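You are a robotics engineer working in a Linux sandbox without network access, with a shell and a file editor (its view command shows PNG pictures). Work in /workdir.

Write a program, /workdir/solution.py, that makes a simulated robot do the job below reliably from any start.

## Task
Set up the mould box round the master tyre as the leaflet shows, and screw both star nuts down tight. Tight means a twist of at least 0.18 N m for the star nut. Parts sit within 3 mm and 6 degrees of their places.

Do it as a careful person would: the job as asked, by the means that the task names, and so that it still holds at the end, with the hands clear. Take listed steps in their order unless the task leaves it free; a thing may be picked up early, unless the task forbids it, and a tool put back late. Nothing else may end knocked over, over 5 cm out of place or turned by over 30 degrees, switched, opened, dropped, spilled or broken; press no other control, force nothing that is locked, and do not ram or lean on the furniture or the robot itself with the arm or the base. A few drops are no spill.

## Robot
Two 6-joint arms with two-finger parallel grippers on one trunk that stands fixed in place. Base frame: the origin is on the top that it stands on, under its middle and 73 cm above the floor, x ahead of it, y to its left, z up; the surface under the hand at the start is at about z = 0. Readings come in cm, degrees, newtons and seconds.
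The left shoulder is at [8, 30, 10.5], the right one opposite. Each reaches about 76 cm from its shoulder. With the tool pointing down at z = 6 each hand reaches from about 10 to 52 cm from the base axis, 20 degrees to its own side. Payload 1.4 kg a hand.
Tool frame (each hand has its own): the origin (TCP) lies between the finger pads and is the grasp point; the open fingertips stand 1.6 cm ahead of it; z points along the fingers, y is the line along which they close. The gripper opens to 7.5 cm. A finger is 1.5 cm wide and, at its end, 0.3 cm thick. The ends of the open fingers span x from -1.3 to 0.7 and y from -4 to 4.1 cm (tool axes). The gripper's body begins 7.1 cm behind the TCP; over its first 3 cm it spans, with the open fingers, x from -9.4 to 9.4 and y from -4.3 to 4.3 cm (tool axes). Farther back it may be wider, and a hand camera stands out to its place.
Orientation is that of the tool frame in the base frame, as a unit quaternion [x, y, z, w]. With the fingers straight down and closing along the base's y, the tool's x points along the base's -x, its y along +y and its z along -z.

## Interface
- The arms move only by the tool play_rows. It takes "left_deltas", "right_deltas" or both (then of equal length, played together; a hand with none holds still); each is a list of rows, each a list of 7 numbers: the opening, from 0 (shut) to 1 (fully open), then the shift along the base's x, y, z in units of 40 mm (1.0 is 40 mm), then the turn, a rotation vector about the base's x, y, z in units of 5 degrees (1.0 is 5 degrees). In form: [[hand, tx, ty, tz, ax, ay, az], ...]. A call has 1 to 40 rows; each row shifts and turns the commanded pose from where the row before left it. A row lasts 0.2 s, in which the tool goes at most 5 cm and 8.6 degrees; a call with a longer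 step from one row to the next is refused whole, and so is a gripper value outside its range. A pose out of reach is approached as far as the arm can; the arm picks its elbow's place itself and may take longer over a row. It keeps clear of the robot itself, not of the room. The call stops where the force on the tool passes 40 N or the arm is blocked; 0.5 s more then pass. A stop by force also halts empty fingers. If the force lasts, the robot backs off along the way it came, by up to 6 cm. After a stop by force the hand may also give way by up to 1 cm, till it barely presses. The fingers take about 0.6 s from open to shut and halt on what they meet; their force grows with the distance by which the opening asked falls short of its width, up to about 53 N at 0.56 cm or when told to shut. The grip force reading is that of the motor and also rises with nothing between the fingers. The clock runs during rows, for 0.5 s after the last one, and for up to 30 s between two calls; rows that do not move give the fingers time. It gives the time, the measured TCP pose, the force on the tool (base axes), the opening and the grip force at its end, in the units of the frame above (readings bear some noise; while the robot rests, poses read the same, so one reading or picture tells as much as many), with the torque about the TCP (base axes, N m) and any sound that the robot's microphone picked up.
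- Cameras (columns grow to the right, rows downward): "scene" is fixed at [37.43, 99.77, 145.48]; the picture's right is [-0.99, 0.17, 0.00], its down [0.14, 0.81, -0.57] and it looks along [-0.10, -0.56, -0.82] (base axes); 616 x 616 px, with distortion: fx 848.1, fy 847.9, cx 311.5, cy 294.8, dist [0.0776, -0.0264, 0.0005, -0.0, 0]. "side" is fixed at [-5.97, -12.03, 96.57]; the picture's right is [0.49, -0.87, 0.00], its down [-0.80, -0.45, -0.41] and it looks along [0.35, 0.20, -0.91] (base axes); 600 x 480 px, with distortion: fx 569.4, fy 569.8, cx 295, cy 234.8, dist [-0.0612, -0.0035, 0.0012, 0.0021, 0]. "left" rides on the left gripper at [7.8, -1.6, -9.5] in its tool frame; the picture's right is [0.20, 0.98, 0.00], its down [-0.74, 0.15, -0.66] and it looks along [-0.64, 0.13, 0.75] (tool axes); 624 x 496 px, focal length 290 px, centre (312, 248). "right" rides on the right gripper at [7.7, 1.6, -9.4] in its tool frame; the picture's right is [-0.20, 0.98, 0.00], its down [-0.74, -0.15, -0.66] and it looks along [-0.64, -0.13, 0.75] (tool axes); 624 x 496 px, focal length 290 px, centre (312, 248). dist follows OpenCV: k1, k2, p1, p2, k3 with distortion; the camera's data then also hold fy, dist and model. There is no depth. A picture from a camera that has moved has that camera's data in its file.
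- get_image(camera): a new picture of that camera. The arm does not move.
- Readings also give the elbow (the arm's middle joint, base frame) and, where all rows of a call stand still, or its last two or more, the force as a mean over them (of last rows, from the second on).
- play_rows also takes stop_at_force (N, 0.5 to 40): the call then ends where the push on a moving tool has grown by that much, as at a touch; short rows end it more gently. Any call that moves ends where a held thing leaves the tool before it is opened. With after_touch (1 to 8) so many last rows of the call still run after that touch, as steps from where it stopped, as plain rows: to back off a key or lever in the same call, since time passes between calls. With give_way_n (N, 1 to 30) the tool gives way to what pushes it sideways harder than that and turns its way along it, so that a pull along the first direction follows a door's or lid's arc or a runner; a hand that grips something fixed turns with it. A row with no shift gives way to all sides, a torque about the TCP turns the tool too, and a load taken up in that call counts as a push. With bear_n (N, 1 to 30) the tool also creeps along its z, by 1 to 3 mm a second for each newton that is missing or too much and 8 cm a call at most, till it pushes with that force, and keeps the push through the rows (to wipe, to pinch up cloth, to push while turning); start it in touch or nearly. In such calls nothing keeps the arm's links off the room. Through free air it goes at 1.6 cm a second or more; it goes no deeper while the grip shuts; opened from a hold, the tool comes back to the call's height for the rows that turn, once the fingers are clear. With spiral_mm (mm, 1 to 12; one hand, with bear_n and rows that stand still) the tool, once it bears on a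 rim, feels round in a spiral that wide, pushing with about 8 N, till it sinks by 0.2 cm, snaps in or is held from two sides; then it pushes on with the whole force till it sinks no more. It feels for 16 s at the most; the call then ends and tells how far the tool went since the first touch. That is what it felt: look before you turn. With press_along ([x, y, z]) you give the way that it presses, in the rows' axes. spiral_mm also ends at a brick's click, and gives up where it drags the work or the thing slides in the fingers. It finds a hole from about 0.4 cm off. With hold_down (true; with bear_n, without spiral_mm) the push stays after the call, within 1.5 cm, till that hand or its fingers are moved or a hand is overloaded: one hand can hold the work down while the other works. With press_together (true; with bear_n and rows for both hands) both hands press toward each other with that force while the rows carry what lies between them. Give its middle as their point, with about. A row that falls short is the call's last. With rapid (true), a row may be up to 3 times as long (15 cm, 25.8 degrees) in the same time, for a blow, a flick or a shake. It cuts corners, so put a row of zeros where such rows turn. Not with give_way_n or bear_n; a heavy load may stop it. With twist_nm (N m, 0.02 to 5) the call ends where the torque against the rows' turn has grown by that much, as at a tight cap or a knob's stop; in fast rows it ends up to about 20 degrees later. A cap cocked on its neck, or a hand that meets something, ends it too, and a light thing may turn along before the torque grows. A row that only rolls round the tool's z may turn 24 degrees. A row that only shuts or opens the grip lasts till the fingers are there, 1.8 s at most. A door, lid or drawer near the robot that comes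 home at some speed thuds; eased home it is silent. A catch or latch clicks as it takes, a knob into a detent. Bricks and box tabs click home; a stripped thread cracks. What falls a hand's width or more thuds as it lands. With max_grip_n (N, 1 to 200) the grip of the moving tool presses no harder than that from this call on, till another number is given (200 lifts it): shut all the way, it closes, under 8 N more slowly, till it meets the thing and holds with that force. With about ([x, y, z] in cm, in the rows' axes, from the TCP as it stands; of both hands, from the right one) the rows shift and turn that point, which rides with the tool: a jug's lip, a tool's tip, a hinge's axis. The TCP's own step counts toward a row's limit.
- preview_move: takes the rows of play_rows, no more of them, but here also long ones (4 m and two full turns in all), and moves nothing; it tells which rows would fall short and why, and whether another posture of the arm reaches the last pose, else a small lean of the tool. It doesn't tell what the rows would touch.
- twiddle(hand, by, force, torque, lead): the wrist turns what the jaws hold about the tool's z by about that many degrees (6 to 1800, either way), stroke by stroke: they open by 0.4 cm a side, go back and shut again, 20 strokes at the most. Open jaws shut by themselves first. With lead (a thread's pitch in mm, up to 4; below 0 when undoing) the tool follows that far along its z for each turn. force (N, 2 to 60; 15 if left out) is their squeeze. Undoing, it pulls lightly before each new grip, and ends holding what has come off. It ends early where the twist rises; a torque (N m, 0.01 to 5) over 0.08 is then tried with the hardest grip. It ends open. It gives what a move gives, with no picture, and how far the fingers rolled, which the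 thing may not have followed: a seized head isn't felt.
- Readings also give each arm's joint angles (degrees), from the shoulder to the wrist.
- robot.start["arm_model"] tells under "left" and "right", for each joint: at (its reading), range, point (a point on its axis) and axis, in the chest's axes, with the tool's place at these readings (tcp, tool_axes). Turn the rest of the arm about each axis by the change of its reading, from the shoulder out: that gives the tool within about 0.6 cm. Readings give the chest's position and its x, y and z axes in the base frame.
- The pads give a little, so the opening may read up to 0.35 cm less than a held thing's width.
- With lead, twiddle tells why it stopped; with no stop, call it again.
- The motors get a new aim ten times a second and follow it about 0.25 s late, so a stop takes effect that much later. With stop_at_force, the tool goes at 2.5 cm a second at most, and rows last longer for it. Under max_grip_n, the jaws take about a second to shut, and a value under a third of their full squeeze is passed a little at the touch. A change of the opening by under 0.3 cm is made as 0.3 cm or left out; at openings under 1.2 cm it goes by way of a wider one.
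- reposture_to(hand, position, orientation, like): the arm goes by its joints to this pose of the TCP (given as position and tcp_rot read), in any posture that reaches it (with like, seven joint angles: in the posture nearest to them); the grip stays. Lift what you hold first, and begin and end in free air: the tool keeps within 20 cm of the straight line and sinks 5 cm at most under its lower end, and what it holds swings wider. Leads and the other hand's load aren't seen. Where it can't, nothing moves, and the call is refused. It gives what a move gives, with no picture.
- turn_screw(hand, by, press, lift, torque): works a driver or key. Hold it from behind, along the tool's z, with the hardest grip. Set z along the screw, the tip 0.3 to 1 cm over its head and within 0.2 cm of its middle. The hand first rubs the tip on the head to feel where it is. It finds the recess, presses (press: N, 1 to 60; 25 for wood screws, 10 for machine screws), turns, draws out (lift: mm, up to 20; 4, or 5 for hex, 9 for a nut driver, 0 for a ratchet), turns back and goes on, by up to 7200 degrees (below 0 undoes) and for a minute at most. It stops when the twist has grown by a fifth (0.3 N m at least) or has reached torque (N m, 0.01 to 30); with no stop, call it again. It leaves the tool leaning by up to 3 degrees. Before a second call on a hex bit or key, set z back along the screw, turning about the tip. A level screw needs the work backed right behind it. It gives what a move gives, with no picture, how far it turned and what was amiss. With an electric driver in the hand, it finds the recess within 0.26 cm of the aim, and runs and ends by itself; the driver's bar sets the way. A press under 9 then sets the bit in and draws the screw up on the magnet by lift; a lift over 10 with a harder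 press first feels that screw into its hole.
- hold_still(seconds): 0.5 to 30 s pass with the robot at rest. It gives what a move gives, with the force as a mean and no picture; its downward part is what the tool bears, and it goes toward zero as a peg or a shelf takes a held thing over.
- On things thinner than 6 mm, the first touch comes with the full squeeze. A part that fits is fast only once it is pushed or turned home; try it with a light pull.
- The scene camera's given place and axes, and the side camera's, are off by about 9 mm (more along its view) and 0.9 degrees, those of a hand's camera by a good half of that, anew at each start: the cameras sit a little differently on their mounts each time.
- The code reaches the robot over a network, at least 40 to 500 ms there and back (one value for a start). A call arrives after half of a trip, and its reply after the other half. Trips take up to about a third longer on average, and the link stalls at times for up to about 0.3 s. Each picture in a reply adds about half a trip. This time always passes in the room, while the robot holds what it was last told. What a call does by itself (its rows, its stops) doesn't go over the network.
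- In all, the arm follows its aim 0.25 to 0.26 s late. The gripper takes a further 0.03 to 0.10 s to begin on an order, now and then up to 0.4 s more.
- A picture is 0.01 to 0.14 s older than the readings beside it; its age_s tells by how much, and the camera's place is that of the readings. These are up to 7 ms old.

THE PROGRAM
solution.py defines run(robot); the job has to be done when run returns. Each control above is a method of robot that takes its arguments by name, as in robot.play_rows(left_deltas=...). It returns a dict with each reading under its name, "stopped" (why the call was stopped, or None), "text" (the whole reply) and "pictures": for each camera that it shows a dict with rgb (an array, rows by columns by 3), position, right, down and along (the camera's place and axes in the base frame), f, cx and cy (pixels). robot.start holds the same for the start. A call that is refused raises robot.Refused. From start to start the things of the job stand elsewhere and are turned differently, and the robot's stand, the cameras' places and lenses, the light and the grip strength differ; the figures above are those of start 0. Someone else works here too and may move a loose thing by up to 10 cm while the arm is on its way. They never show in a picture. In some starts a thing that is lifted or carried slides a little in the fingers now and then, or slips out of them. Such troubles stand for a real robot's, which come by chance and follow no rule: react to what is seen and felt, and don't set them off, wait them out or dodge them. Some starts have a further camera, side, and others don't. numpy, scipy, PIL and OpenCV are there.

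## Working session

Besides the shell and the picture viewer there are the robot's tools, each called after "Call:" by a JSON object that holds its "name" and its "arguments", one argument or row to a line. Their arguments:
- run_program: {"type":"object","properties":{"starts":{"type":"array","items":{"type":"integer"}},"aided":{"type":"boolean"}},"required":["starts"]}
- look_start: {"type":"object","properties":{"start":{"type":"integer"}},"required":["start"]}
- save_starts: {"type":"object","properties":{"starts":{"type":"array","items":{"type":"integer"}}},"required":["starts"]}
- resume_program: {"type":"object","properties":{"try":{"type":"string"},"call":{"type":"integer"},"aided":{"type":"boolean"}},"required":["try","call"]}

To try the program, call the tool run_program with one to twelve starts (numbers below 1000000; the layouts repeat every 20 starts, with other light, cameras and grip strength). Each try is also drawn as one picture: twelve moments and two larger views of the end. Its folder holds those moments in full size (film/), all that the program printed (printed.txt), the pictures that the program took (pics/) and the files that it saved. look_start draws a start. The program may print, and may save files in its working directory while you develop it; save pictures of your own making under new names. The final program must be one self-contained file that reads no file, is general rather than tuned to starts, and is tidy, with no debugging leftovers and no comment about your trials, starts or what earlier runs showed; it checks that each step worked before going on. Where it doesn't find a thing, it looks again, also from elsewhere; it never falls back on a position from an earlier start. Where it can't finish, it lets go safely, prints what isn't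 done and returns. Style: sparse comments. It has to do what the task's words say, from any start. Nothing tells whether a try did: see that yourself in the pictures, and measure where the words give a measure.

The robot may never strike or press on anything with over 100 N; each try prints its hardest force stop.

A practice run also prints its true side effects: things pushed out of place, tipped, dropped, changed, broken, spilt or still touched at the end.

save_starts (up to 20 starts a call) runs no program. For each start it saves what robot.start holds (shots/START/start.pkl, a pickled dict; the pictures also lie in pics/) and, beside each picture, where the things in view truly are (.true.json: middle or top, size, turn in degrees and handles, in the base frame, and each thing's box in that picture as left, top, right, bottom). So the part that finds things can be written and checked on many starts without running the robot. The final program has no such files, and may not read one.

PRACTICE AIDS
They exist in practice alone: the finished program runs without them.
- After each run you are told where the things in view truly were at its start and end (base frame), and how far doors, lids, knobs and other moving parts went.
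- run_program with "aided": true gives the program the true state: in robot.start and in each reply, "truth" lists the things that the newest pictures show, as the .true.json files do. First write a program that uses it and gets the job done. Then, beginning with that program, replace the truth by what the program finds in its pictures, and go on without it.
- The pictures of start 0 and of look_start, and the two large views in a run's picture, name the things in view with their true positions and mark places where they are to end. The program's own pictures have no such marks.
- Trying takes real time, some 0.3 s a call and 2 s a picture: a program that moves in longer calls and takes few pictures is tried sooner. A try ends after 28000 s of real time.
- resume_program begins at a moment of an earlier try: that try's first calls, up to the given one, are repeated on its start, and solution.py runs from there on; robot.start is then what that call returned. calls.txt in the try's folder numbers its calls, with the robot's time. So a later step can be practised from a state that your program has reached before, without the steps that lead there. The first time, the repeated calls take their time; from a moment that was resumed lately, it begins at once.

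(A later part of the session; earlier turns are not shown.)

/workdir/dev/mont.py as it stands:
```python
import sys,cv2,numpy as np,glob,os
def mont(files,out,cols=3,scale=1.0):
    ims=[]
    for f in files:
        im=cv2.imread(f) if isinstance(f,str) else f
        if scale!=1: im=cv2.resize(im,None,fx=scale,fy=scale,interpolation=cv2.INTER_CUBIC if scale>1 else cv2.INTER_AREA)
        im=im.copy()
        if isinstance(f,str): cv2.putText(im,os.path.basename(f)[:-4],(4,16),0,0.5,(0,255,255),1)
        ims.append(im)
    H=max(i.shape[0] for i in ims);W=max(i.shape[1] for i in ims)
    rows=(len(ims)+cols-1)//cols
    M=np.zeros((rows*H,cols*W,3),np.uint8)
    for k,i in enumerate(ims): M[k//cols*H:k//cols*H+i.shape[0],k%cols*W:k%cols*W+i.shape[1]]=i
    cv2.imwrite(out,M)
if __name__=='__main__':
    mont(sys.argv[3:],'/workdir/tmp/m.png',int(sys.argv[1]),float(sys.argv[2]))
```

View /workdir/tmp/m.png

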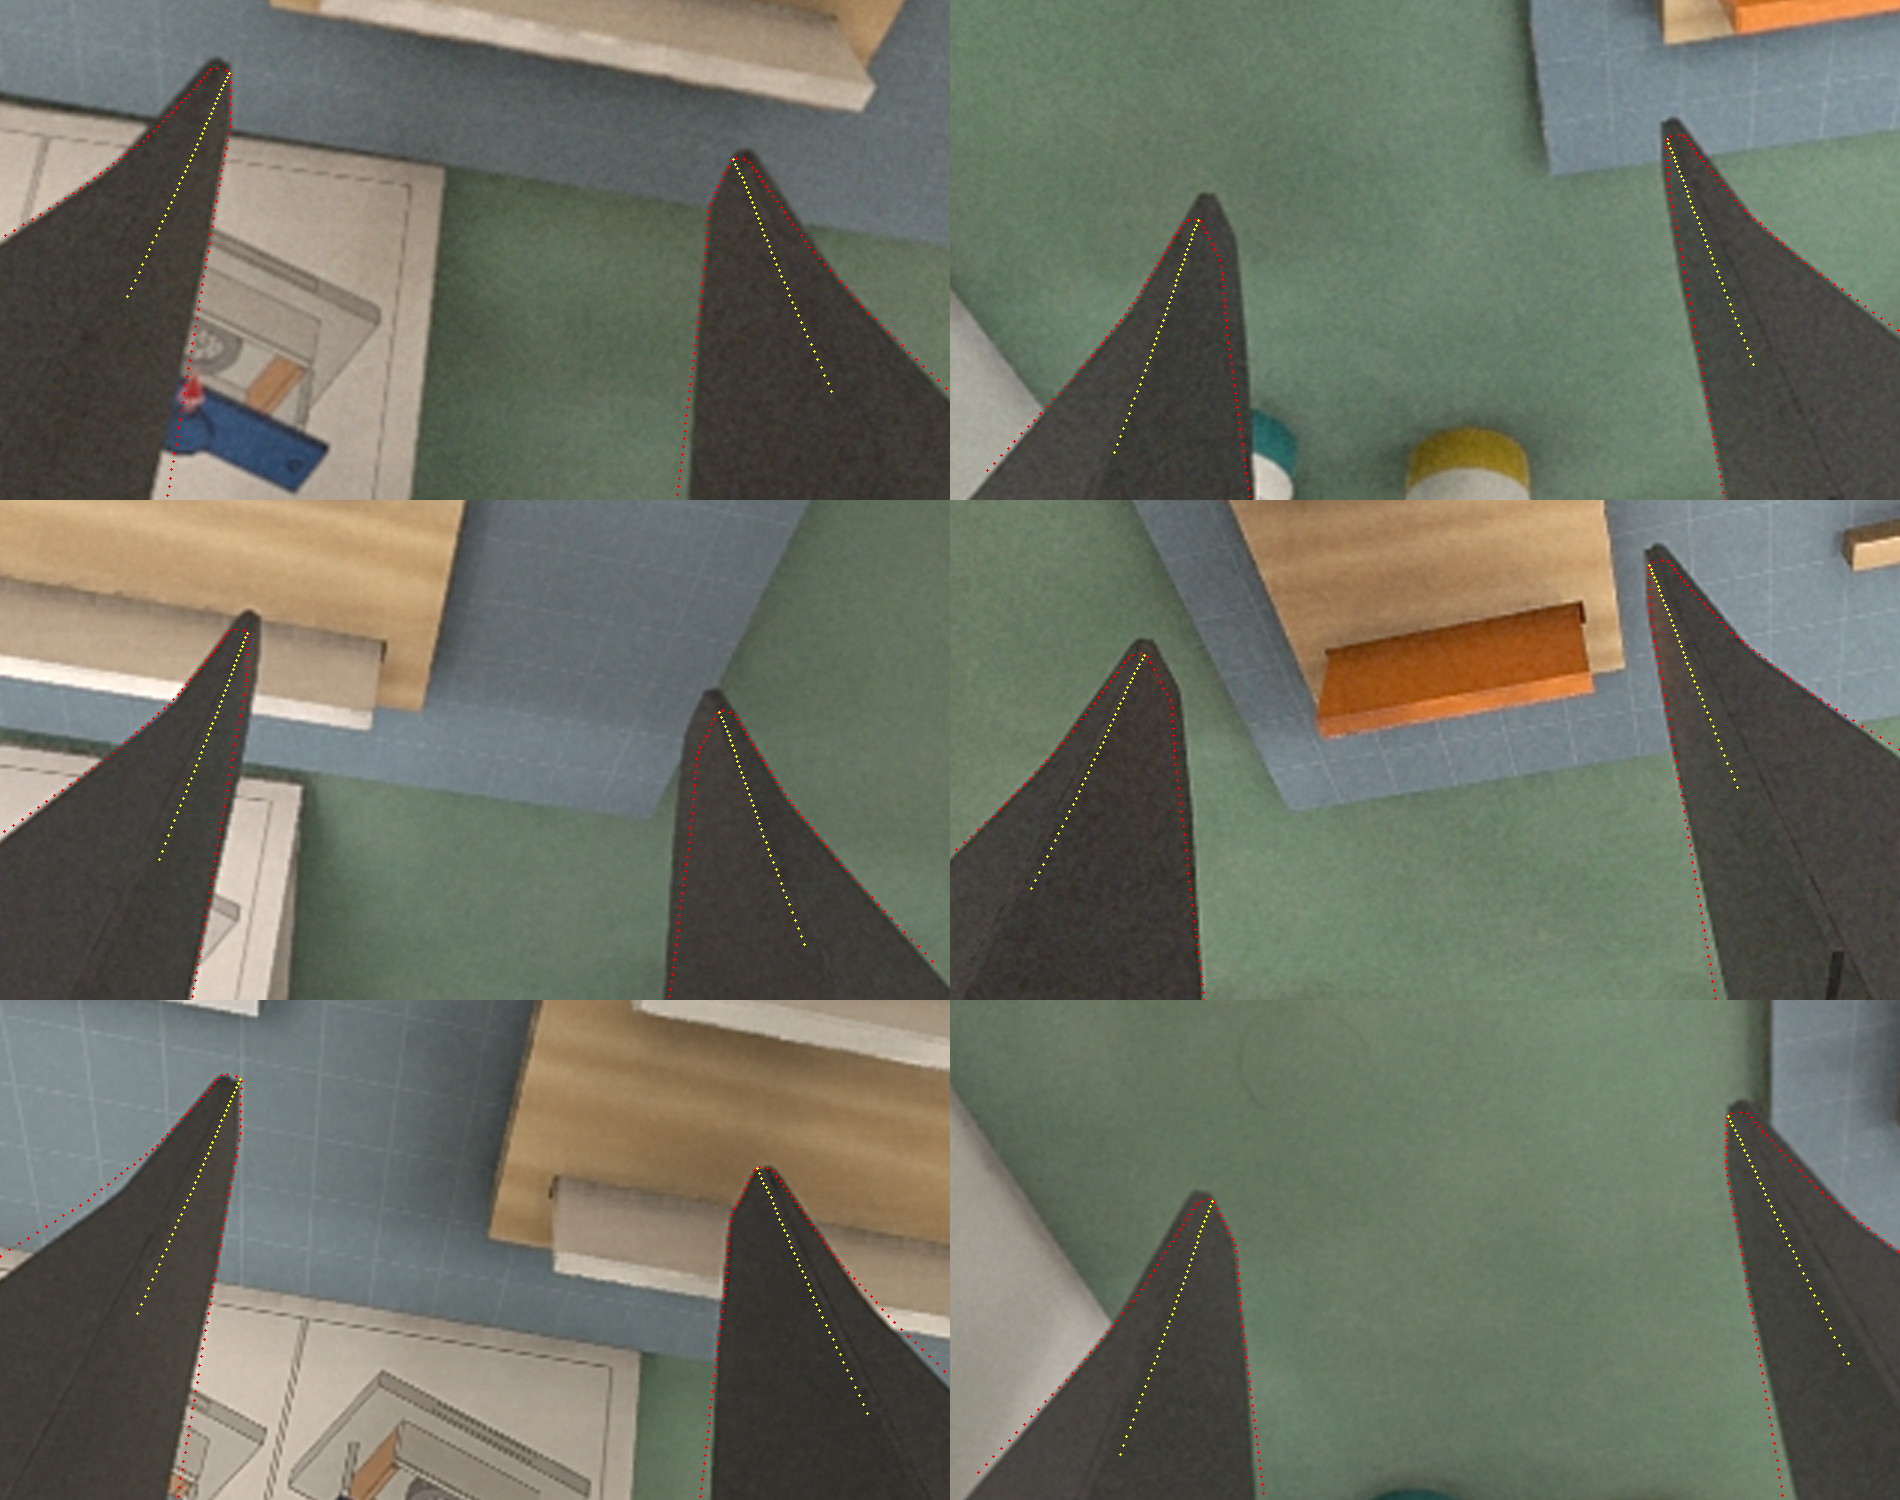

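```bash
cd /workdir; ls; ls src dev runs tmp; wc -l src/* dev/*.py; cat src/10_geo.py src/20_shapes.py
```

```text
dev
pics
runs
shots
solution.py
src
start0
summ.py
tmp
dev:
__pycache__
a1.py
a2.py
a3.py
a4.py
a5.py
a6.py
base0.py
ed.py
f1.py
kin.py
kin0.py
lib.py
mont.py

runs:
002_start6
003_start0
005_start25
005_start3
006_start25
007_start25
007_start26
007_start37

src:
10_geo.py
20_shapes.py
25_models.py
30_vision.py

tmp:
005_start25.pkl
005_start25_T.pkl
005_start3.pkl
005_start3_T.pkl
S.pkl
V.pkl
_all_3.py
a.png
all_scene.png
m.png
m2.png
  120 src/10_geo.py
  112 src/20_shapes.py
   86 src/25_models.py
  179 src/30_vision.py
   28 dev/a1.py
   26 dev/a2.py
   71 dev/a3.py
   21 dev/a4.py
   37 dev/a5.py
   38 dev/a6.py
   27 dev/base0.py
   52 dev/ed.py
   33 dev/f1.py
   53 dev/kin.py
   31 dev/kin0.py
   21 dev/lib.py
   16 dev/mont.py
  951 total
"""Builds the mould box round the master tyre and screws both star nuts down.

Lengths are in cm. Poses are 4 x 4 matrices in the board's frame: its origin lies on the
table under the middle of the base plate, and y runs along the plate toward the long walls.
The hand cameras find that frame in every picture, which also calibrates the arms.
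"""
import itertools

import cv2
import numpy as np
from scipy.spatial import ConvexHull
from scipy.spatial.transform import Rotation


class Trouble(Exception):
    """A step did not work."""


# ---------------------------------------------------------------- poses

def frame(rot=np.eye(3), at=(0, 0, 0)):
    pose = np.eye(4)
    pose[:3, :3], pose[:3, 3] = rot, at
    return pose


def shift(x=0.0, y=0.0, z=0.0):
    return frame(at=(x, y, z))


def turn(axis, degrees):
    i, j = {'x': (1, 2), 'y': (2, 0), 'z': (0, 1)}[axis]
    c, s = np.cos(np.radians(degrees)), np.sin(np.radians(degrees))
    pose = np.eye(4)
    pose[i, i], pose[i, j], pose[j, i], pose[j, j] = c, -s, s, c
    return pose


def inv(pose):
    return frame(pose[:3, :3].T, -pose[:3, :3].T @ pose[:3, 3])


def nudge(step):
    """The pose for a shift (cm) and a rotation vector (degrees)."""
    return frame(cv2.Rodrigues(np.radians(np.asarray(step[3:], float)))[0], step[:3])


def offset(pose):
    return np.r_[pose[:3, 3], Rotation.from_matrix(pose[:3, :3]).as_rotvec(degrees=True)]


def apart(a, b):
    """Distance and angle between two poses."""
    step = offset(inv(a) @ b)
    return np.linalg.norm(step[:3]), np.linalg.norm(step[3:])


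def blend(a, b, share):
    return a @ nudge(offset(inv(a) @ b) * share)


def carry(pose, points):
    return np.asarray(points) @ pose[:3, :3].T + pose[:3, 3]


def unit(v):
    return v / (np.linalg.norm(v, axis=-1, keepdims=True) + 1e-12)


def spread(*sigmas):
    return np.diag(np.square(np.array(sigmas, float)))


DOWN = turn('y', 180)


def pointing(yaw, lean):
    """Fingers down, turned by yaw and leaning away from the hand's camera."""
    return turn('z', yaw) @ turn('y', -lean) @ DOWN


# ---------------------------------------------------------------- kinematics

JOINT_LOW = np.array([-148.0, -88, 20, -88, 2, -118])
JOINT_HIGH = np.array([173.0, 118, 175, 88, 178, 118])
UPPER_ARM, FOREARM, WRIST, HAND = 26.4, (24.5, 0, 6.0), 7.4, (-4.4, 0, -16.63)


def links(side, q):
    """Frames of shoulder, elbow, wrist, hand joint and tool; side is 1 (left) or -1."""
    shoulder = shift(6, 30 * side, 10.5) @ turn('z', -side * q[0]) @ shift(2) @ turn('y', q[1])
    elbow = shoulder @ shift(z=UPPER_ARM) @ turn('y', q[2] - 90)
    wrist = elbow @ shift(*FOREARM) @ turn('y', q[3] - 90)
    hand = wrist @ shift(z=-WRIST) @ turn('x', side * (q[4] - 90))
    return shoulder, elbow, wrist, hand, hand @ turn('z', side * q[5]) @ shift(*HAND) @ DOWN


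def solve_joints(side, tool):
    rot = tool[:3, :3] @ DOWN[:3, :3]
    hand = tool[:3, 3] - rot @ HAND - (6, 30 * side, 10.5)
    heading = np.degrees(np.arctan2(hand[1], hand[0]))
    rot = turn('z', -heading)[:3, :3] @ rot
    pitch = np.arctan2(rot[0, 2], rot[2, 2])
    ahead = np.hypot(hand[0], hand[1]) - 2 + WRIST * np.sin(pitch)
    up = hand[2] + WRIST * np.cos(pitch)
    a, b, c = UPPER_ARM, np.linalg.norm(FOREARM), np.hypot(ahead, up)
    if not 5 < c < a + b:
        return None
    shoulder = np.arctan2(ahead, up) - np.arccos((a * a + c * c - b * b) / (2 * a * c))
    elbow = np.pi - np.arccos((a * a + b * b - c * c) / (2 * a * b)) + np.arctan2(FOREARM[2], FOREARM[0])
    bend = np.degrees([shoulder, elbow, pitch - shoulder - elbow + np.pi])
    sway = np.degrees(np.arcsin(np.clip(-rot[1, 2], -1, 1)))
    roll = np.degrees(np.arctan2(rot[1, 0], rot[1, 1]))
    return np.r_[-side * heading, bend, 90 + side * sway, side * roll]


def joint_room(q):
    return -90.0 if q is None else float(min((q - JOINT_LOW).min(), (JOINT_HIGH - q).min()))


# ---------------------------------------------------------------- shapes

def box(half_x, half_y, low, high, x=0.0, y=0.0):
    return np.array(list(itertools.product((x - half_x, x + half_x), (y - half_y, y + half_y), (low, high))))


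def ring(radius, z, x=0.0, y=0.0, count=24):
    a = 2 * np.pi * np.arange(count) / count
    radius = radius * 2 / (1 + np.cos(np.pi / count))
    return np.c_[x + radius * np.cos(a), y + radius * np.sin(a), np.full(count, z)]


def rod(radius, low, high, x=0.0, y=0.0, count=24):
    return np.r_[ring(radius, low, x, y, count), ring(radius, high, x, y, count)]


def along(a, b, step):
    count = max(1, round(np.linalg.norm(b - a) / step))
    return np.c_[a + np.outer((np.arange(count) + 0.5) / count, b - a), np.tile(unit(b - a), (count, 1))]


PLAIN, TONED, RULED = 0, 1, 2


def outline(corners, step, kind=PLAIN, facing=1):
    """Marks round a level polygon: point, direction, surface normal, outward direction, kind."""
    marks = np.vstack([along(a, b, step) for a, b in zip(corners, np.roll(corners, -1, 0))])
    normal = np.tile((0.0, 0, facing), (len(marks), 1))
    return np.c_[marks, normal, np.cross(marks[:, 3:], (0, 0, 1)), np.full(len(marks), kind)]


def oblong(half_x, half_y, z, x=0.0, y=0.0):
    return box(half_x, half_y, z, z, x, y)[[0, 4, 6, 2]]


class Shape:
    """Convex blocks with marks on their faces.

    The edges of the drawn blocks are looked for in pictures, the solid ones only hide and
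    obstruct. tone is the change of colour on crossing the outline inward.
    """

    def __init__(self, drawn=(), solid=(), marks=(), tone=None, step=0.2, grain=0.6):
        hulls = [ConvexHull(block) for block in (*drawn, *solid)]
        faces = [np.unique(hull.equations.round(5), axis=0) for hull in hulls]
        self.blocks = [hull.points[hull.vertices] for hull in hulls]
        self.planes = np.vstack(faces)
        self.starts = np.cumsum([0] + [len(f) for f in faces[:-1]])
        self.marks = np.vstack([np.zeros((0, 13)), *marks])
        self.tone = None if tone is None else unit(np.array(tone, np.float32))
        edges = np.vstack([np.zeros((0, 12)), *(self._edges(hull, step) for hull in hulls[:len(drawn)])])
        wedge = 0.01 * unit(edges[:, 6:9] - edges[:, 9:12])
        bare = np.minimum(self.depth(edges[:, :3] + wedge), self.depth(edges[:, :3] - wedge)) > 1e-5
        self.edges = edges[bare]
        points = np.vstack([*self.blocks, *(self._edges(hull, grain)[:, :3] for hull in hulls)])
        self.points = points[np.unique(np.round(points * 3 / grain), axis=0, return_index=True)[1]]
        self.middle = (points.min(0) + points.max(0)) / 2
        self.radius = np.linalg.norm(points - self.middle, axis=1).max()

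    @staticmethod
    def _edges(hull, step):
        rows, normals = [], hull.equations[:, :3]
        for i, corners in enumerate(hull.simplices):
            for k, j in enumerate(hull.neighbors[i]):
                if j > i and normals[i] @ normals[j] < 0.9999:
                    line = along(*hull.points[np.delete(corners, k)], step)
                    rows.append(np.c_[line, np.tile(np.r_[normals[i], normals[j]], (len(line), 1))])
        return np.vstack(rows)

    def depth(self, points):
        """How far points lie outside, at the least; below zero inside."""
        heights = points @ self.planes[:, :3].T + self.planes[:, 3]
        return np.maximum.reduceat(heights, self.starts, axis=1).min(1, initial=np.inf)

    def first_hit(self, eye, points, pad=0.0):
        """Where the rays from the eye meet the shape, as a share of the way to the points."""
        slope = (points - eye) @ self.planes[:, :3].T
        with np.errstate(divide='ignore', invalid='ignore'):
            share = (pad - self.planes[:, 3] - self.planes[:, :3] @ eye) / slope
        enter = np.maximum.reduceat(np.where(slope < 0, share, -np.inf), self.starts, axis=1)
        leave = np.minimum.reduceat(np.where(slope >= 0, share, np.inf), self.starts, axis=1)
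        return np.where((enter < leave) & (enter > 0), enter, np.inf).min(1, initial=np.inf)

    def seen_from(self, eye):
        """Visible edges as rows of point, direction, outward direction and kind."""
        point, first, second = self.edges[:, :3], self.edges[:, 6:9], self.edges[:, 9:12]
        sight = unit(eye - point)
        a, b = (first * sight).sum(1), (second * sight).sum(1)
        rim = (a > 0) != (b > 0)
        crease = (np.minimum(a, b) > 0.12) & ((first * second).sum(1) < 0.5)
        edges = np.c_[self.edges[:, :6], unit(first + second), rim * (self.tone is not None)][rim | crease]
        marks = self.marks[(unit(eye - self.marks[:, :3]) * self.marks[:, 6:9]).sum(1) > 0.2]
        hit = self.first_hit(eye, edges[:, :3] + 0.04 * edges[:, 6:9])
        edges[hit < np.inf, 9] = PLAIN
        clear = self.first_hit(eye, marks[:, :3] + 0.02 * marks[:, 6:9]) > 0.998
        return np.r_[edges[hit > 0.998], np.delete(marks[clear], (6, 7, 8), 1)]


def gap(these, those, enough=4.0):
    """The least distance between two lists of (shape, pose), up to enough."""
    least = enough
    for (a, at_a), (b, at_b) in itertools.product(these, those):
        b_in_a = inv(at_a) @ at_b
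        if np.linalg.norm(carry(b_in_a, b.middle) - a.middle) < a.radius + b.radius + least:
            for one, other, move in ((a, b, b_in_a), (b, a, inv(b_in_a))):
                points = carry(move, other.points)
                near = np.linalg.norm(points - one.middle, axis=1) < one.radius + max(least, 0)
                if near.any():
                    least = min(least, one.depth(points[near]).min())
    return least
```

```bash
cd /workdir; cat src/25_models.py src/30_vision.py dev/lib.py dev/f1.py dev/base0.py
```

```text
# ---------------------------------------------------------------- the things of the job

MAT_TOP, PLATE_TOP, STUD_TOP, STUD_Y = 0.9, 2.7, 8.8, 7.2
GROOVE_X, GROOVE_Y, GROOVE_FLOOR = 3.7, 5.3, 1.7
RACK_X, RACK_SLOTS, LONG_RACK_Y, SHORT_RACK_Y = 5.75, (2.5, 9.0), 22.0, -30.5
WALL_HEIGHT = 4.8
COLLAR_TOP, PIN_TOP = 3.5, 4.9


def make_board():
    lines = [np.r_[x, y, MAT_TOP, direction, 0, 0, 1, 0, 0, 0, RULED]
             for i in range(-7, 8) for j in range(-18, 19)
             for x, y, direction in ((2 * i, 2 * j + 1, (0, 1, 0)), (2 * i + 1, 2 * j, (1, 0, 0)))]
    racks = [(5.26, 7.01, RACK_X, LONG_RACK_Y), (5.26, 4.76, RACK_X, SHORT_RACK_Y)]
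    return Shape(
        drawn=[rod(0.29, PLATE_TOP, STUD_TOP - 0.1, y=y, count=12) for y in (STUD_Y, -STUD_Y)],
        solid=[box(5.8, 8.8, MAT_TOP, PLATE_TOP), rod(0.3, PLATE_TOP, PIN_TOP, count=8),
               rod(0.8, PLATE_TOP, COLLAR_TOP, count=8),
               *(box(a, b, MAT_TOP, PLATE_TOP, x, y) for a, b, x, y in racks),
               *(box(0.4, 1.7, MAT_TOP, 1.8, x, -18.5) for x in (0.5, 9.5))],
        marks=[outline(oblong(5.81, 8.81, PLATE_TOP), 0.35, TONED),
               outline(oblong(GROOVE_X + 0.335, GROOVE_Y + 0.335, PLATE_TOP), 0.45),
               outline(oblong(GROOVE_X - 0.335, GROOVE_Y - 0.335, PLATE_TOP), 0.45),
               *(outline(oblong(a, b, PLATE_TOP, x, y), 0.8) for a, b, x, y in racks),
               outline(oblong(16, 38, MAT_TOP), 1.5), lines],
        tone=(0.8, 0.5, 0.3), step=0.4)


def make_nut(core=1.1, lobe=0.3, reach=1.06, hub=0.7, waist=-0.3, bore=0.3):
    lobes = [rod(lobe, waist, 0.8, *corner[:2], count=12) for corner in unit(ring(1, 0, count=6)) * reach]
    return Shape(drawn=[rod(core, waist, 0.8), *lobes], solid=[rod(hub, -0.8, waist, count=12)],
                 marks=[outline(ring(bore, 0.8, count=16), 1), outline(ring(bore, -0.8, count=12), 1, facing=-1),
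                        outline(ring(hub, -0.8), 1, facing=-1)],
                 tone=(-0.4, -0.75, -0.5), step=0.15)


def make_tyre(radius=2.3, inner=1.3, hub=0.6, bore=0.34):
    return Shape(drawn=[rod(radius, -0.85, 0.85, count=48)],
                 marks=[outline(ring(r, z * up, count=n), 1, facing=up) for up in (1, -1)
                        for r, z, n in ((inner, 0.85, 32), (bore, hub, 16))],
                 tone=(-0.3, -0.75, -0.6), step=0.3)


def make_bar(thick=0.7, foot=0.9, rim=1.6, top=2.5, bore=0.38, lip=1.4):
    return Shape(drawn=[box(8.4, 1.9, 0, thick), np.r_[ring(foot, thick, count=32), ring(rim, top, count=32)]],
                 marks=[*(outline(ring(bore, thick, x, count=16), 1) for x in (STUD_Y, -STUD_Y)),
                        outline(ring(lip, top), 1)],
                 tone=(-0.75, -0.3, 0.55), step=0.3)


FINGER_SECTIONS = np.array([(1.55, -0.55, 0.45, 0.25), (0.8, -1.1, 0.5, 0.35), (-0.4, -2.3, 0.52, 0.6),
                            (-1.6, -3.5, 0.56, 1.0), (-3.2, -5.1, 0.65, 1.7), (-4.7, -7.5, 1.1, 2.4),
                            (-5.3, -9.4, 1.2, 2.6), (-6.9, -9.4, 1.2, 2.7)])


def make_finger(side, sections=FINGER_SECTIONS):
    """Each section is a height, the span along x and the thickness."""
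    cuts = [box((front - back) / 2, thick / 2, z, z, (front + back) / 2, side * thick / 2)
            for z, back, front, thick in sections]
    blocks = [np.r_[a, b] for a, b in zip(cuts, cuts[1:])]
    return Shape(drawn=blocks[:4], solid=blocks[4:], tone=(-1, -1, -1), step=0.12)


def make_palm(side):
    boom = np.r_[box(0.6, 0.6, -13, -11.5, -2), box(0.6, 0.6, -12, -10.6, 8, -1.6 * side)]
    return Shape(solid=[box(5.1, 4.4, -9, -6.3, -4.5), rod(3.0, -19, -9, -4.4, count=8),
                        box(1.5, 2.0, -11.2, -9, -8), boom, box(1.5, 1.5, -12.4, -9.55, 8.7, -1.7 * side)], grain=1.5)


def make_leaflet(depth=19.3, height=26.5, half=21.0):
    return Shape(drawn=[np.r_[box(depth / 2, half, 0, 0, depth / 2), box(0.1, half, height, height, depth)]],
                 tone=(0.7, 0.4, 0.6), step=0.8, grain=2.0)


BOARD, NUT, TYRE, BAR, LEAFLET = make_board(), make_nut(), make_tyre(), make_bar(), make_leaflet()
LONG_WALL = Shape(drawn=[box(5.6, 0.3, 0, WALL_HEIGHT)], step=0.15, grain=0.4)
SHORT_WALL = Shape(drawn=[box(3.35, 0.3, 0, WALL_HEIGHT)], tone=(0.4, -0.4, -0.8), step=0.15, grain=0.4)
GROUND = Shape(solid=[box(16, 38, -1, MAT_TOP), box(70, 90, -5, 0)], grain=3.0)
FINGERS = {side: make_finger(side) for side in (1, -1)}
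PALMS = {side: make_palm(side) for side in (1, -1)}


def gripper(side, tool, width):
    return [(FINGERS[s], tool @ shift(y=s * width / 2)) for s in (1, -1)] + [(PALMS[side], tool)]


# ---------------------------------------------------------------- seeing

class Shot:
    """A picture, the camera's pose and the parts of the robot that block the view."""

    def __init__(self, picture, camera, blockers):
        self.rgb = np.asarray(picture['rgb'])
        self.focal, self.centre = picture['f'], np.array([picture['cx'], picture['cy']]) - 0.5
        self.size = np.array(self.rgb.shape[1::-1])
        self.camera, self.blockers = camera, blockers
        level = np.median(self.rgb[:self.size[1] // 2, :, 1]) + 5
        self.image = cv2.GaussianBlur(self.rgb.astype(np.float32) * np.float32(100 / level), (0, 0), 0.7)

    def project(self, points):
        local = carry(inv(self.camera), points)
        return local[..., :2] / np.maximum(local[..., 2:], 0.3) * self.focal + self.centre

    def inside(self, pixels, border=3):
        return ((pixels > border) & (pixels < self.size - 1 - border)).all(-1)

    def sample(self, pixels, image=None):
        pixels = pixels.astype(np.float32)
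        return cv2.remap(self.image if image is None else image, pixels[..., 0], pixels[..., 1],
                         cv2.INTER_LINEAR, borderMode=cv2.BORDER_REPLICATE)

    def unhidden(self, points, things, pad=0.08):
        clear, eye = np.ones(len(points), bool), self.camera[:3, 3]
        for shape, pose in things:
            back = inv(pose)
            start, ends = carry(back, eye), carry(back, points)
            rays = unit(ends - start)
            aside = np.linalg.norm(np.cross(rays, shape.middle - start), axis=1)
            near = clear & (aside < shape.radius + pad)
            if near.any():
                clear[near] = shape.first_hit(start, ends[near] - 2.5 * pad * rays[near], pad) > 1
        return clear

    def cover(self, things, grow=3):
        """The pixels that the things take up."""
        mask = np.zeros(self.rgb.shape[:2], np.uint8)
        for shape, pose in things:
            for block in shape.blocks:
                points = carry(pose, block)
                if carry(inv(self.camera), points)[:, 2].max() > 1:
                    pixels = np.clip(self.project(points), -9000, 9000).round().astype(np.int32)
                    cv2.fillConvexPoly(mask, cv2.convexHull(pixels), 1)
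        return cv2.dilate(mask, np.ones((2 * grow + 1,) * 2, np.uint8)) > 0

    def edges(self, shape, pose, things):
        """The edges of the shape that show in this picture, in its own frame."""
        edges = shape.seen_from(carry(inv(pose), self.camera[:3, 3]))
        edges = edges[self.inside(self.project(carry(pose, edges[:, :3])))]
        return edges[self.unhidden(carry(pose, edges[:, :3]), [*things, *self.blockers])]

    def normals(self, edges, pose):
        points = carry(pose, edges[:, :3])
        pixels = self.project(points)
        run = unit(self.project(points + 0.01 * edges[:, 3:6] @ pose[:3, :3].T) - pixels)
        normal = run[:, ::-1] * (1, -1)
        outward = self.project(points + 0.01 * edges[:, 6:9] @ pose[:3, :3].T) - pixels
        return pixels, normal * np.where((outward * normal).sum(1) < 0, -1, 1)[:, None]

    def match(self, edges, pose, tone, reach):
        """Searches across each edge; gives the pixel found, the normal and whether there was one."""
        pixels, normal = self.normals(edges, pose)
        steps = np.arange(-reach - 2.5, reach + 2.6, 0.5)
        lines = pixels[:, None] + steps[:, None] * normal[:, None]
        run = (normal[:, ::-1] * (1, -1))[:, None]
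        colour = sum(self.sample(lines + k * run) for k in (-1.2, 0, 1.2)) / 3
        change = colour[:, 3:-5] - colour[:, 5:-3]
        strength = np.linalg.norm(change, axis=2)
        least = np.full(len(edges), 4.0)
        if tone is not None:
            strength[(edges[:, 9:] == TONED) & (change @ tone < 0.15 * strength)] = 0
        ruled = edges[:, 9] == RULED
        if ruled.any():
            grey = sum(self.sample(lines[ruled] + k * run[ruled]) for k in np.arange(-6, 6.1, 1.2)).mean(2) / 11
            strength[ruled] = (grey[:, 4:-4] - np.maximum(grey[:, 8:], grey[:, :-8])) * (np.ptp(grey, axis=1) < 18)[:, None]
            least[ruled] = 0.9 if reach < 5 else np.inf
        a, b, c, steps = strength[:, :-2], strength[:, 1:-1], strength[:, 2:], steps[5:-5]
        merit = ((b > a) & (b >= c)) * np.sqrt(np.maximum(b, 0)) * np.exp(-0.6 * (steps / reach) ** 2)
        best = np.arange(len(edges)), merit.argmax(1)
        across = steps[best[1]] + 0.25 * (a[best] - c[best]) / np.minimum(a[best] - 2 * b[best] + c[best], -1e-6)
        return pixels + across[:, None] * normal, normal, (merit[best] > 0) & (b[best] > least)


class Fit:
    """Fits a shape's pose to pictures. Its doubt (6 x 6) is about the guess, in the pivot's axes."""

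    def __init__(self, shape, guess, pivot, doubt, shots, things=()):
        self.shape, self.pivot, self.doubt, self.shots, self.things = shape, pivot, doubt, shots, things
        self.anchor = inv(pivot) @ guess

    def pose_at(self, step):
        return self.pivot @ nudge(step) @ self.anchor

    def scatter(self, count, blur, keep=4):
        """Tries many poses within the doubt and gives the steps whose outline suits best."""
        shot, random = self.shots[0], np.random.default_rng(len(self.shots[0].rgb) + count)
        guess = self.pose_at(np.zeros(6))
        edges = self.shape.seen_from(carry(inv(guess), shot.camera[:3, 3]))
        toned = self.shape.tone is not None
        edges = edges[edges[:, 9] == (TONED if toned else PLAIN)]
        edges = edges[::max(1, len(edges) // 80)]
        points = carry(self.anchor, edges[:, :3])
        ahead = points + 0.02 * edges[:, 3:6] @ self.anchor[:3, :3].T
        pixels, normal = shot.normals(edges, guess)
        run = shot.project(carry(self.pivot, ahead)) - pixels
        sense = np.sign((run[:, ::-1] * (1, -1) * normal).sum(1))
        grey = shot.image @ (self.shape.tone if toned else np.float32((0.3, 0.5, 0.8)))
        free = ~shot.cover(shot.blockers)
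        free[[0, -1]], free[:, [0, -1]] = False, False
        slopes = np.dstack([cv2.Sobel(grey, cv2.CV_32F, *d) * free for d in ((1, 0), (0, 1))]) / 8
        root = np.linalg.cholesky(self.doubt)
        steps = random.standard_normal((count, 6)) @ root.T
        for scale, width in ((0.25, blur), (0.1, blur / 1.6), (0, blur / 2.5)):
            field = cv2.GaussianBlur(slopes, (0, 0), width) * free[..., None] * np.float32(width / 5)
            merit = []
            for some in np.array_split(steps, len(steps) // 2000 + 1):
                rots = Rotation.from_rotvec(some[:, 3:], degrees=True).as_matrix().transpose(0, 2, 1)
                here, there = (shot.project(carry(self.pivot, p @ rots + some[:, None, :3])) for p in (points, ahead))
                slope = (shot.sample(here, field) * unit(there - here)[..., ::-1] * (-1, 1)).sum(2) * sense
                merit.append(np.tanh(slope if toned else abs(slope)).mean(1))
            order = np.argsort(-np.concatenate(merit))
            if scale:
                steps = np.repeat(steps[order[:30]], 25, 0)
                steps = steps + scale * (300 / count) ** 0.2 * random.standard_normal(steps.shape) @ root.T
        chosen, outlines = [], []
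        for step in steps[order[:300]]:
            pixels = shot.project(carry(self.pivot @ nudge(step), points))
            if len(chosen) < keep and all(abs(pixels - other).mean() > blur / 2 for other in outlines):
                chosen.append(step)
                outlines.append(pixels)
        return chosen

    def refine(self, step, reaches):
        """Gives the step, its doubt, the share of the outline that was found and how much was."""
        stiffness = np.linalg.inv(self.doubt)
        share, found, total = 0.0, 0, stiffness
        for turn_no, reach in enumerate(reaches):
            pose = self.pose_at(step)
            if turn_no % 2 == 0:
                visible = [(shot, shot.edges(self.shape, pose, self.things)) for shot in self.shots]
            matches = [(shot, edges, *shot.match(edges, pose, self.shape.tone, reach))
                       for shot, edges in visible if len(edges)]
            if not matches:
                break
            good = np.concatenate([match[4] for match in matches])
            kinds = np.concatenate([match[1][:, 9] for match in matches])
            for scale in (reach / 2, reach / 3, reach / 4):
                slope, miss = (np.concatenate(part) for part in zip(*(self._misses(step, *m[:4]) for m in matches)))
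                weight = good / (1 + (miss / scale) ** 2) ** 2 / (0.4 + scale) ** 2
                total = stiffness + slope.T @ (slope * weight[:, None])
                step = step - np.linalg.solve(total, stiffness @ step + slope.T @ (weight * miss))
            hits = good & (abs(miss) < 1.0)
            judged = kinds == (PLAIN if self.shape.tone is None else TONED)
            share, found = hits[judged].sum() / (judged.sum() + 3), int(hits.sum())
        return step, np.linalg.inv(total), share, found

    def _misses(self, step, shot, edges, pixels, normal):
        arms = carry(self.anchor, edges[:, :3]) @ nudge(step)[:3, :3].T
        view = inv(shot.camera) @ self.pivot
        local = carry(view, arms + step[:3])
        flat = local[:, :2] / local[:, 2:]
        pull = np.c_[normal, -(normal * flat).sum(1)] * shot.focal / local[:, 2:] @ view[:3, :3]
        miss = ((flat * shot.focal + shot.centre - pixels) * normal).sum(1)
        return np.c_[pull, np.radians(np.cross(arms, pull))], miss

    def solve(self, count=0, blur=4.0, reaches=(5, 3.5, 2.5, 2, 1.5)):
        """With a count, that many poses are tried first."""
        starts = [np.zeros(6)] + (self.scatter(count, blur) if count else [])
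        results = [self.refine(start, reaches) for start in starts]
        strain = [result[0] @ np.linalg.solve(self.doubt, result[0]) for result in results]
        best = np.argmax([result[3] * np.exp(-s / 200) for result, s in zip(results, strain)])
        self.step, self.left, self.share, self.found = results[best]
        self.pose, self.strain = self.pose_at(self.step), strain[best]
        return self


import glob,sys,os,pickle
_src=''.join(open(f).read() for f in sorted(glob.glob('/workdir/src/*.py')))
_name=f'/workdir/tmp/_all_{os.getpid()%7}.py'
open(_name,'w').write(_src)
exec(compile(_src,_name,'exec'))
np.set_printoptions(precision=2,suppress=True,linewidth=200)
sys.path.insert(0,'/workdir/dev')
from mont import mont
def overlay(shot,items,k=2,crop=None,gamma=True):
    a=shot.rgb[:,:,::-1].astype(float)
    if gamma: a=np.clip((a/np.median(a[:248]))**0.8*125,0,255)
    im=cv2.resize(a.astype(np.uint8),None,fx=k,fy=k,interpolation=cv2.INTER_CUBIC)
    for n,(shape,pose) in enumerate(items):
        e=shot.edges(shape,pose,[x for i,x in enumerate(items) if i!=n and x[0] is not GROUND])
        if not len(e): continue
        for p,kd in zip((shot.project(carry(pose,e[:,:3]))+0.5)*k-0.5,e[:,9]):
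            cv2.circle(im,(int(round(p[0])),int(round(p[1]))),0 if k<3 else 1,[(0,255,255),(0,0,255),(255,255,255)][int(kd)],-1)
    if crop is not None:
        c=np.clip(shot.project(np.array(crop[0],float)),crop[1],shot.size-crop[1]).astype(int)
        im=im[(c[1]-crop[1])*k:(c[1]+crop[1])*k,(c[0]-crop[1])*k:(c[0]+crop[1])*k]
    return im
from lib import *
import time
def nominal(side):
    al=unit(np.array([-0.64,0.13*side,0.75]))
    e=pickle.load(open('/workdir/shots/0/start.pkl','rb'))
    Xs=[]
    for s in range(40):
        d=pickle.load(open(f'/workdir/shots/{s}/start.pkl','rb'));h='left' if side>0 else 'right';p=d['pictures'][h]
        T=frame(Rotation.from_quat(d[h+'_tcp_rot']).as_matrix(),d[h+'_position'])
        Xs.append(offset(inv(T)@frame(np.array([p['right'],p['down'],p['along']]).T,p['position'])))
    print(np.round(np.mean(Xs,0),3).tolist(),np.std(Xs,0)); return nudge(np.mean(Xs,0))
X={s:nominal(s) for s in(1,-1)}
groups=[]
for s in range(40):
    d=pickle.load(open(f'/workdir/shots/{s}/start.pkl','rb'))
    for side,h in((1,'left'),(-1,'right')): groups.append((side,[(Shot(d['pictures'][h],X[side],[]),d[h+'_gripper_width'])]))
for n in('005_start25','005_start3'):
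    D=pickle.load(open(f'/workdir/runs/{n}/log.pkl','rb'))
    for side,h in((1,'left'),(-1,'right')): groups.append((side,[(Shot(e,X[side],[]),e['w']) for e in D['log'] if e['h']==h and e['tag']=='finger']))
def pair(sections,w):
    cuts={sd:[box((f-b)/2,t/2,z,z,(f+b)/2,sd*(t+w)/2) for z,b,f,t in sections] for sd in(1,-1)}
    bl={sd:[np.r_[a,b] for a,b in zip(c,c[1:])] for sd,c in cuts.items()}
    return Shape(drawn=bl[1][:4]+bl[-1][:4],solid=bl[1][4:]+bl[-1][4:],tone=(-1,-1,-1),step=0.12)
if __name__=='__main__':
    sh=pair(FINGER_SECTIONS,7.49);ims=[];S=[]
    for side,g in groups:
        shot,w=g[0]
        f=Fit(sh,np.eye(4),X[side],spread(.3,.3,.3,.35,.35,.35),[shot]).solve(600)
        S.append(np.r_[f.step,f.share])
        if len(ims)<6: ims.append(overlay(shot,[(sh,f.pose)],3)[500:1000,450:1400])
    S=np.array(S);print(S[::2].mean(0),S[::2].std(0),S[1::2].mean(0),S[1::2].std(0),S[:,6].min())
    pickle.dump(S,open('/workdir/tmp/S.pkl','wb'))
    mont(ims,'/workdir/tmp/m.png',2)
import sys; sys.path.insert(0,'/workdir/dev')
import numpy as np, pickle
from kin import *
class Arm:
    def __init__(s,robot,h,log):
        s.r=robot;s.h=h;s.log=log;s.g=1.0
        s.read(robot.start); s.cp=s.p.copy(); s.cR=s.R.copy()
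    def read(s,r):
        s.last=r;s.p=np.array(r[s.h+'_position']);s.R=Rot.from_quat(r[s.h+'_tcp_rot']).as_matrix();s.q=np.delete(r[s.h+'_joint angles'],2)
    def rows(s,rows,**k):
        r=s.r.play_rows(**{s.h+'_deltas':[list(map(float,x)) for x in rows]},**k); s.read(r)
        if r['stopped']: print('STOPPED',r['stopped'])
        return r
    def go(s,p,R,g=None,step=3.5,**k):
        if g is not None: s.g=g
        m=margin(s.h,p,R)
        if m<0.5: print('unreachable',s.h,p,m); return None
        d=np.array(p,float)-s.cp; w=Rot.from_matrix(R@s.cR.T).as_rotvec(degrees=True)
        n=int(max(1,np.ceil(np.linalg.norm(d)/step),np.ceil(np.linalg.norm(w)/7)))
        r=s.rows([[s.g,*(d/n/4),*(w/n/5)]]*n,**k)
        s.cp=np.array(p,float);s.cR=R
        if np.linalg.norm(s.p-p)>1: print('short',s.h,p,s.p); s.cp=s.p.copy(); s.cR=s.R.copy()
        return r
    def pic(s,tag=''):
        r=s.r.get_image(camera=s.h); P=r['pictures'][s.h]
        s.log.append(dict(P,h=s.h,tag=tag,p=s.p,R=s.R,q=s.q,cp=s.cp,cR=s.cR,w=s.last[s.h+'_gripper_width'],F=s.last[s.h+'_force'],T=s.last[s.h+'_wrist_torque'],truth=r.get('truth')))
        return P
```

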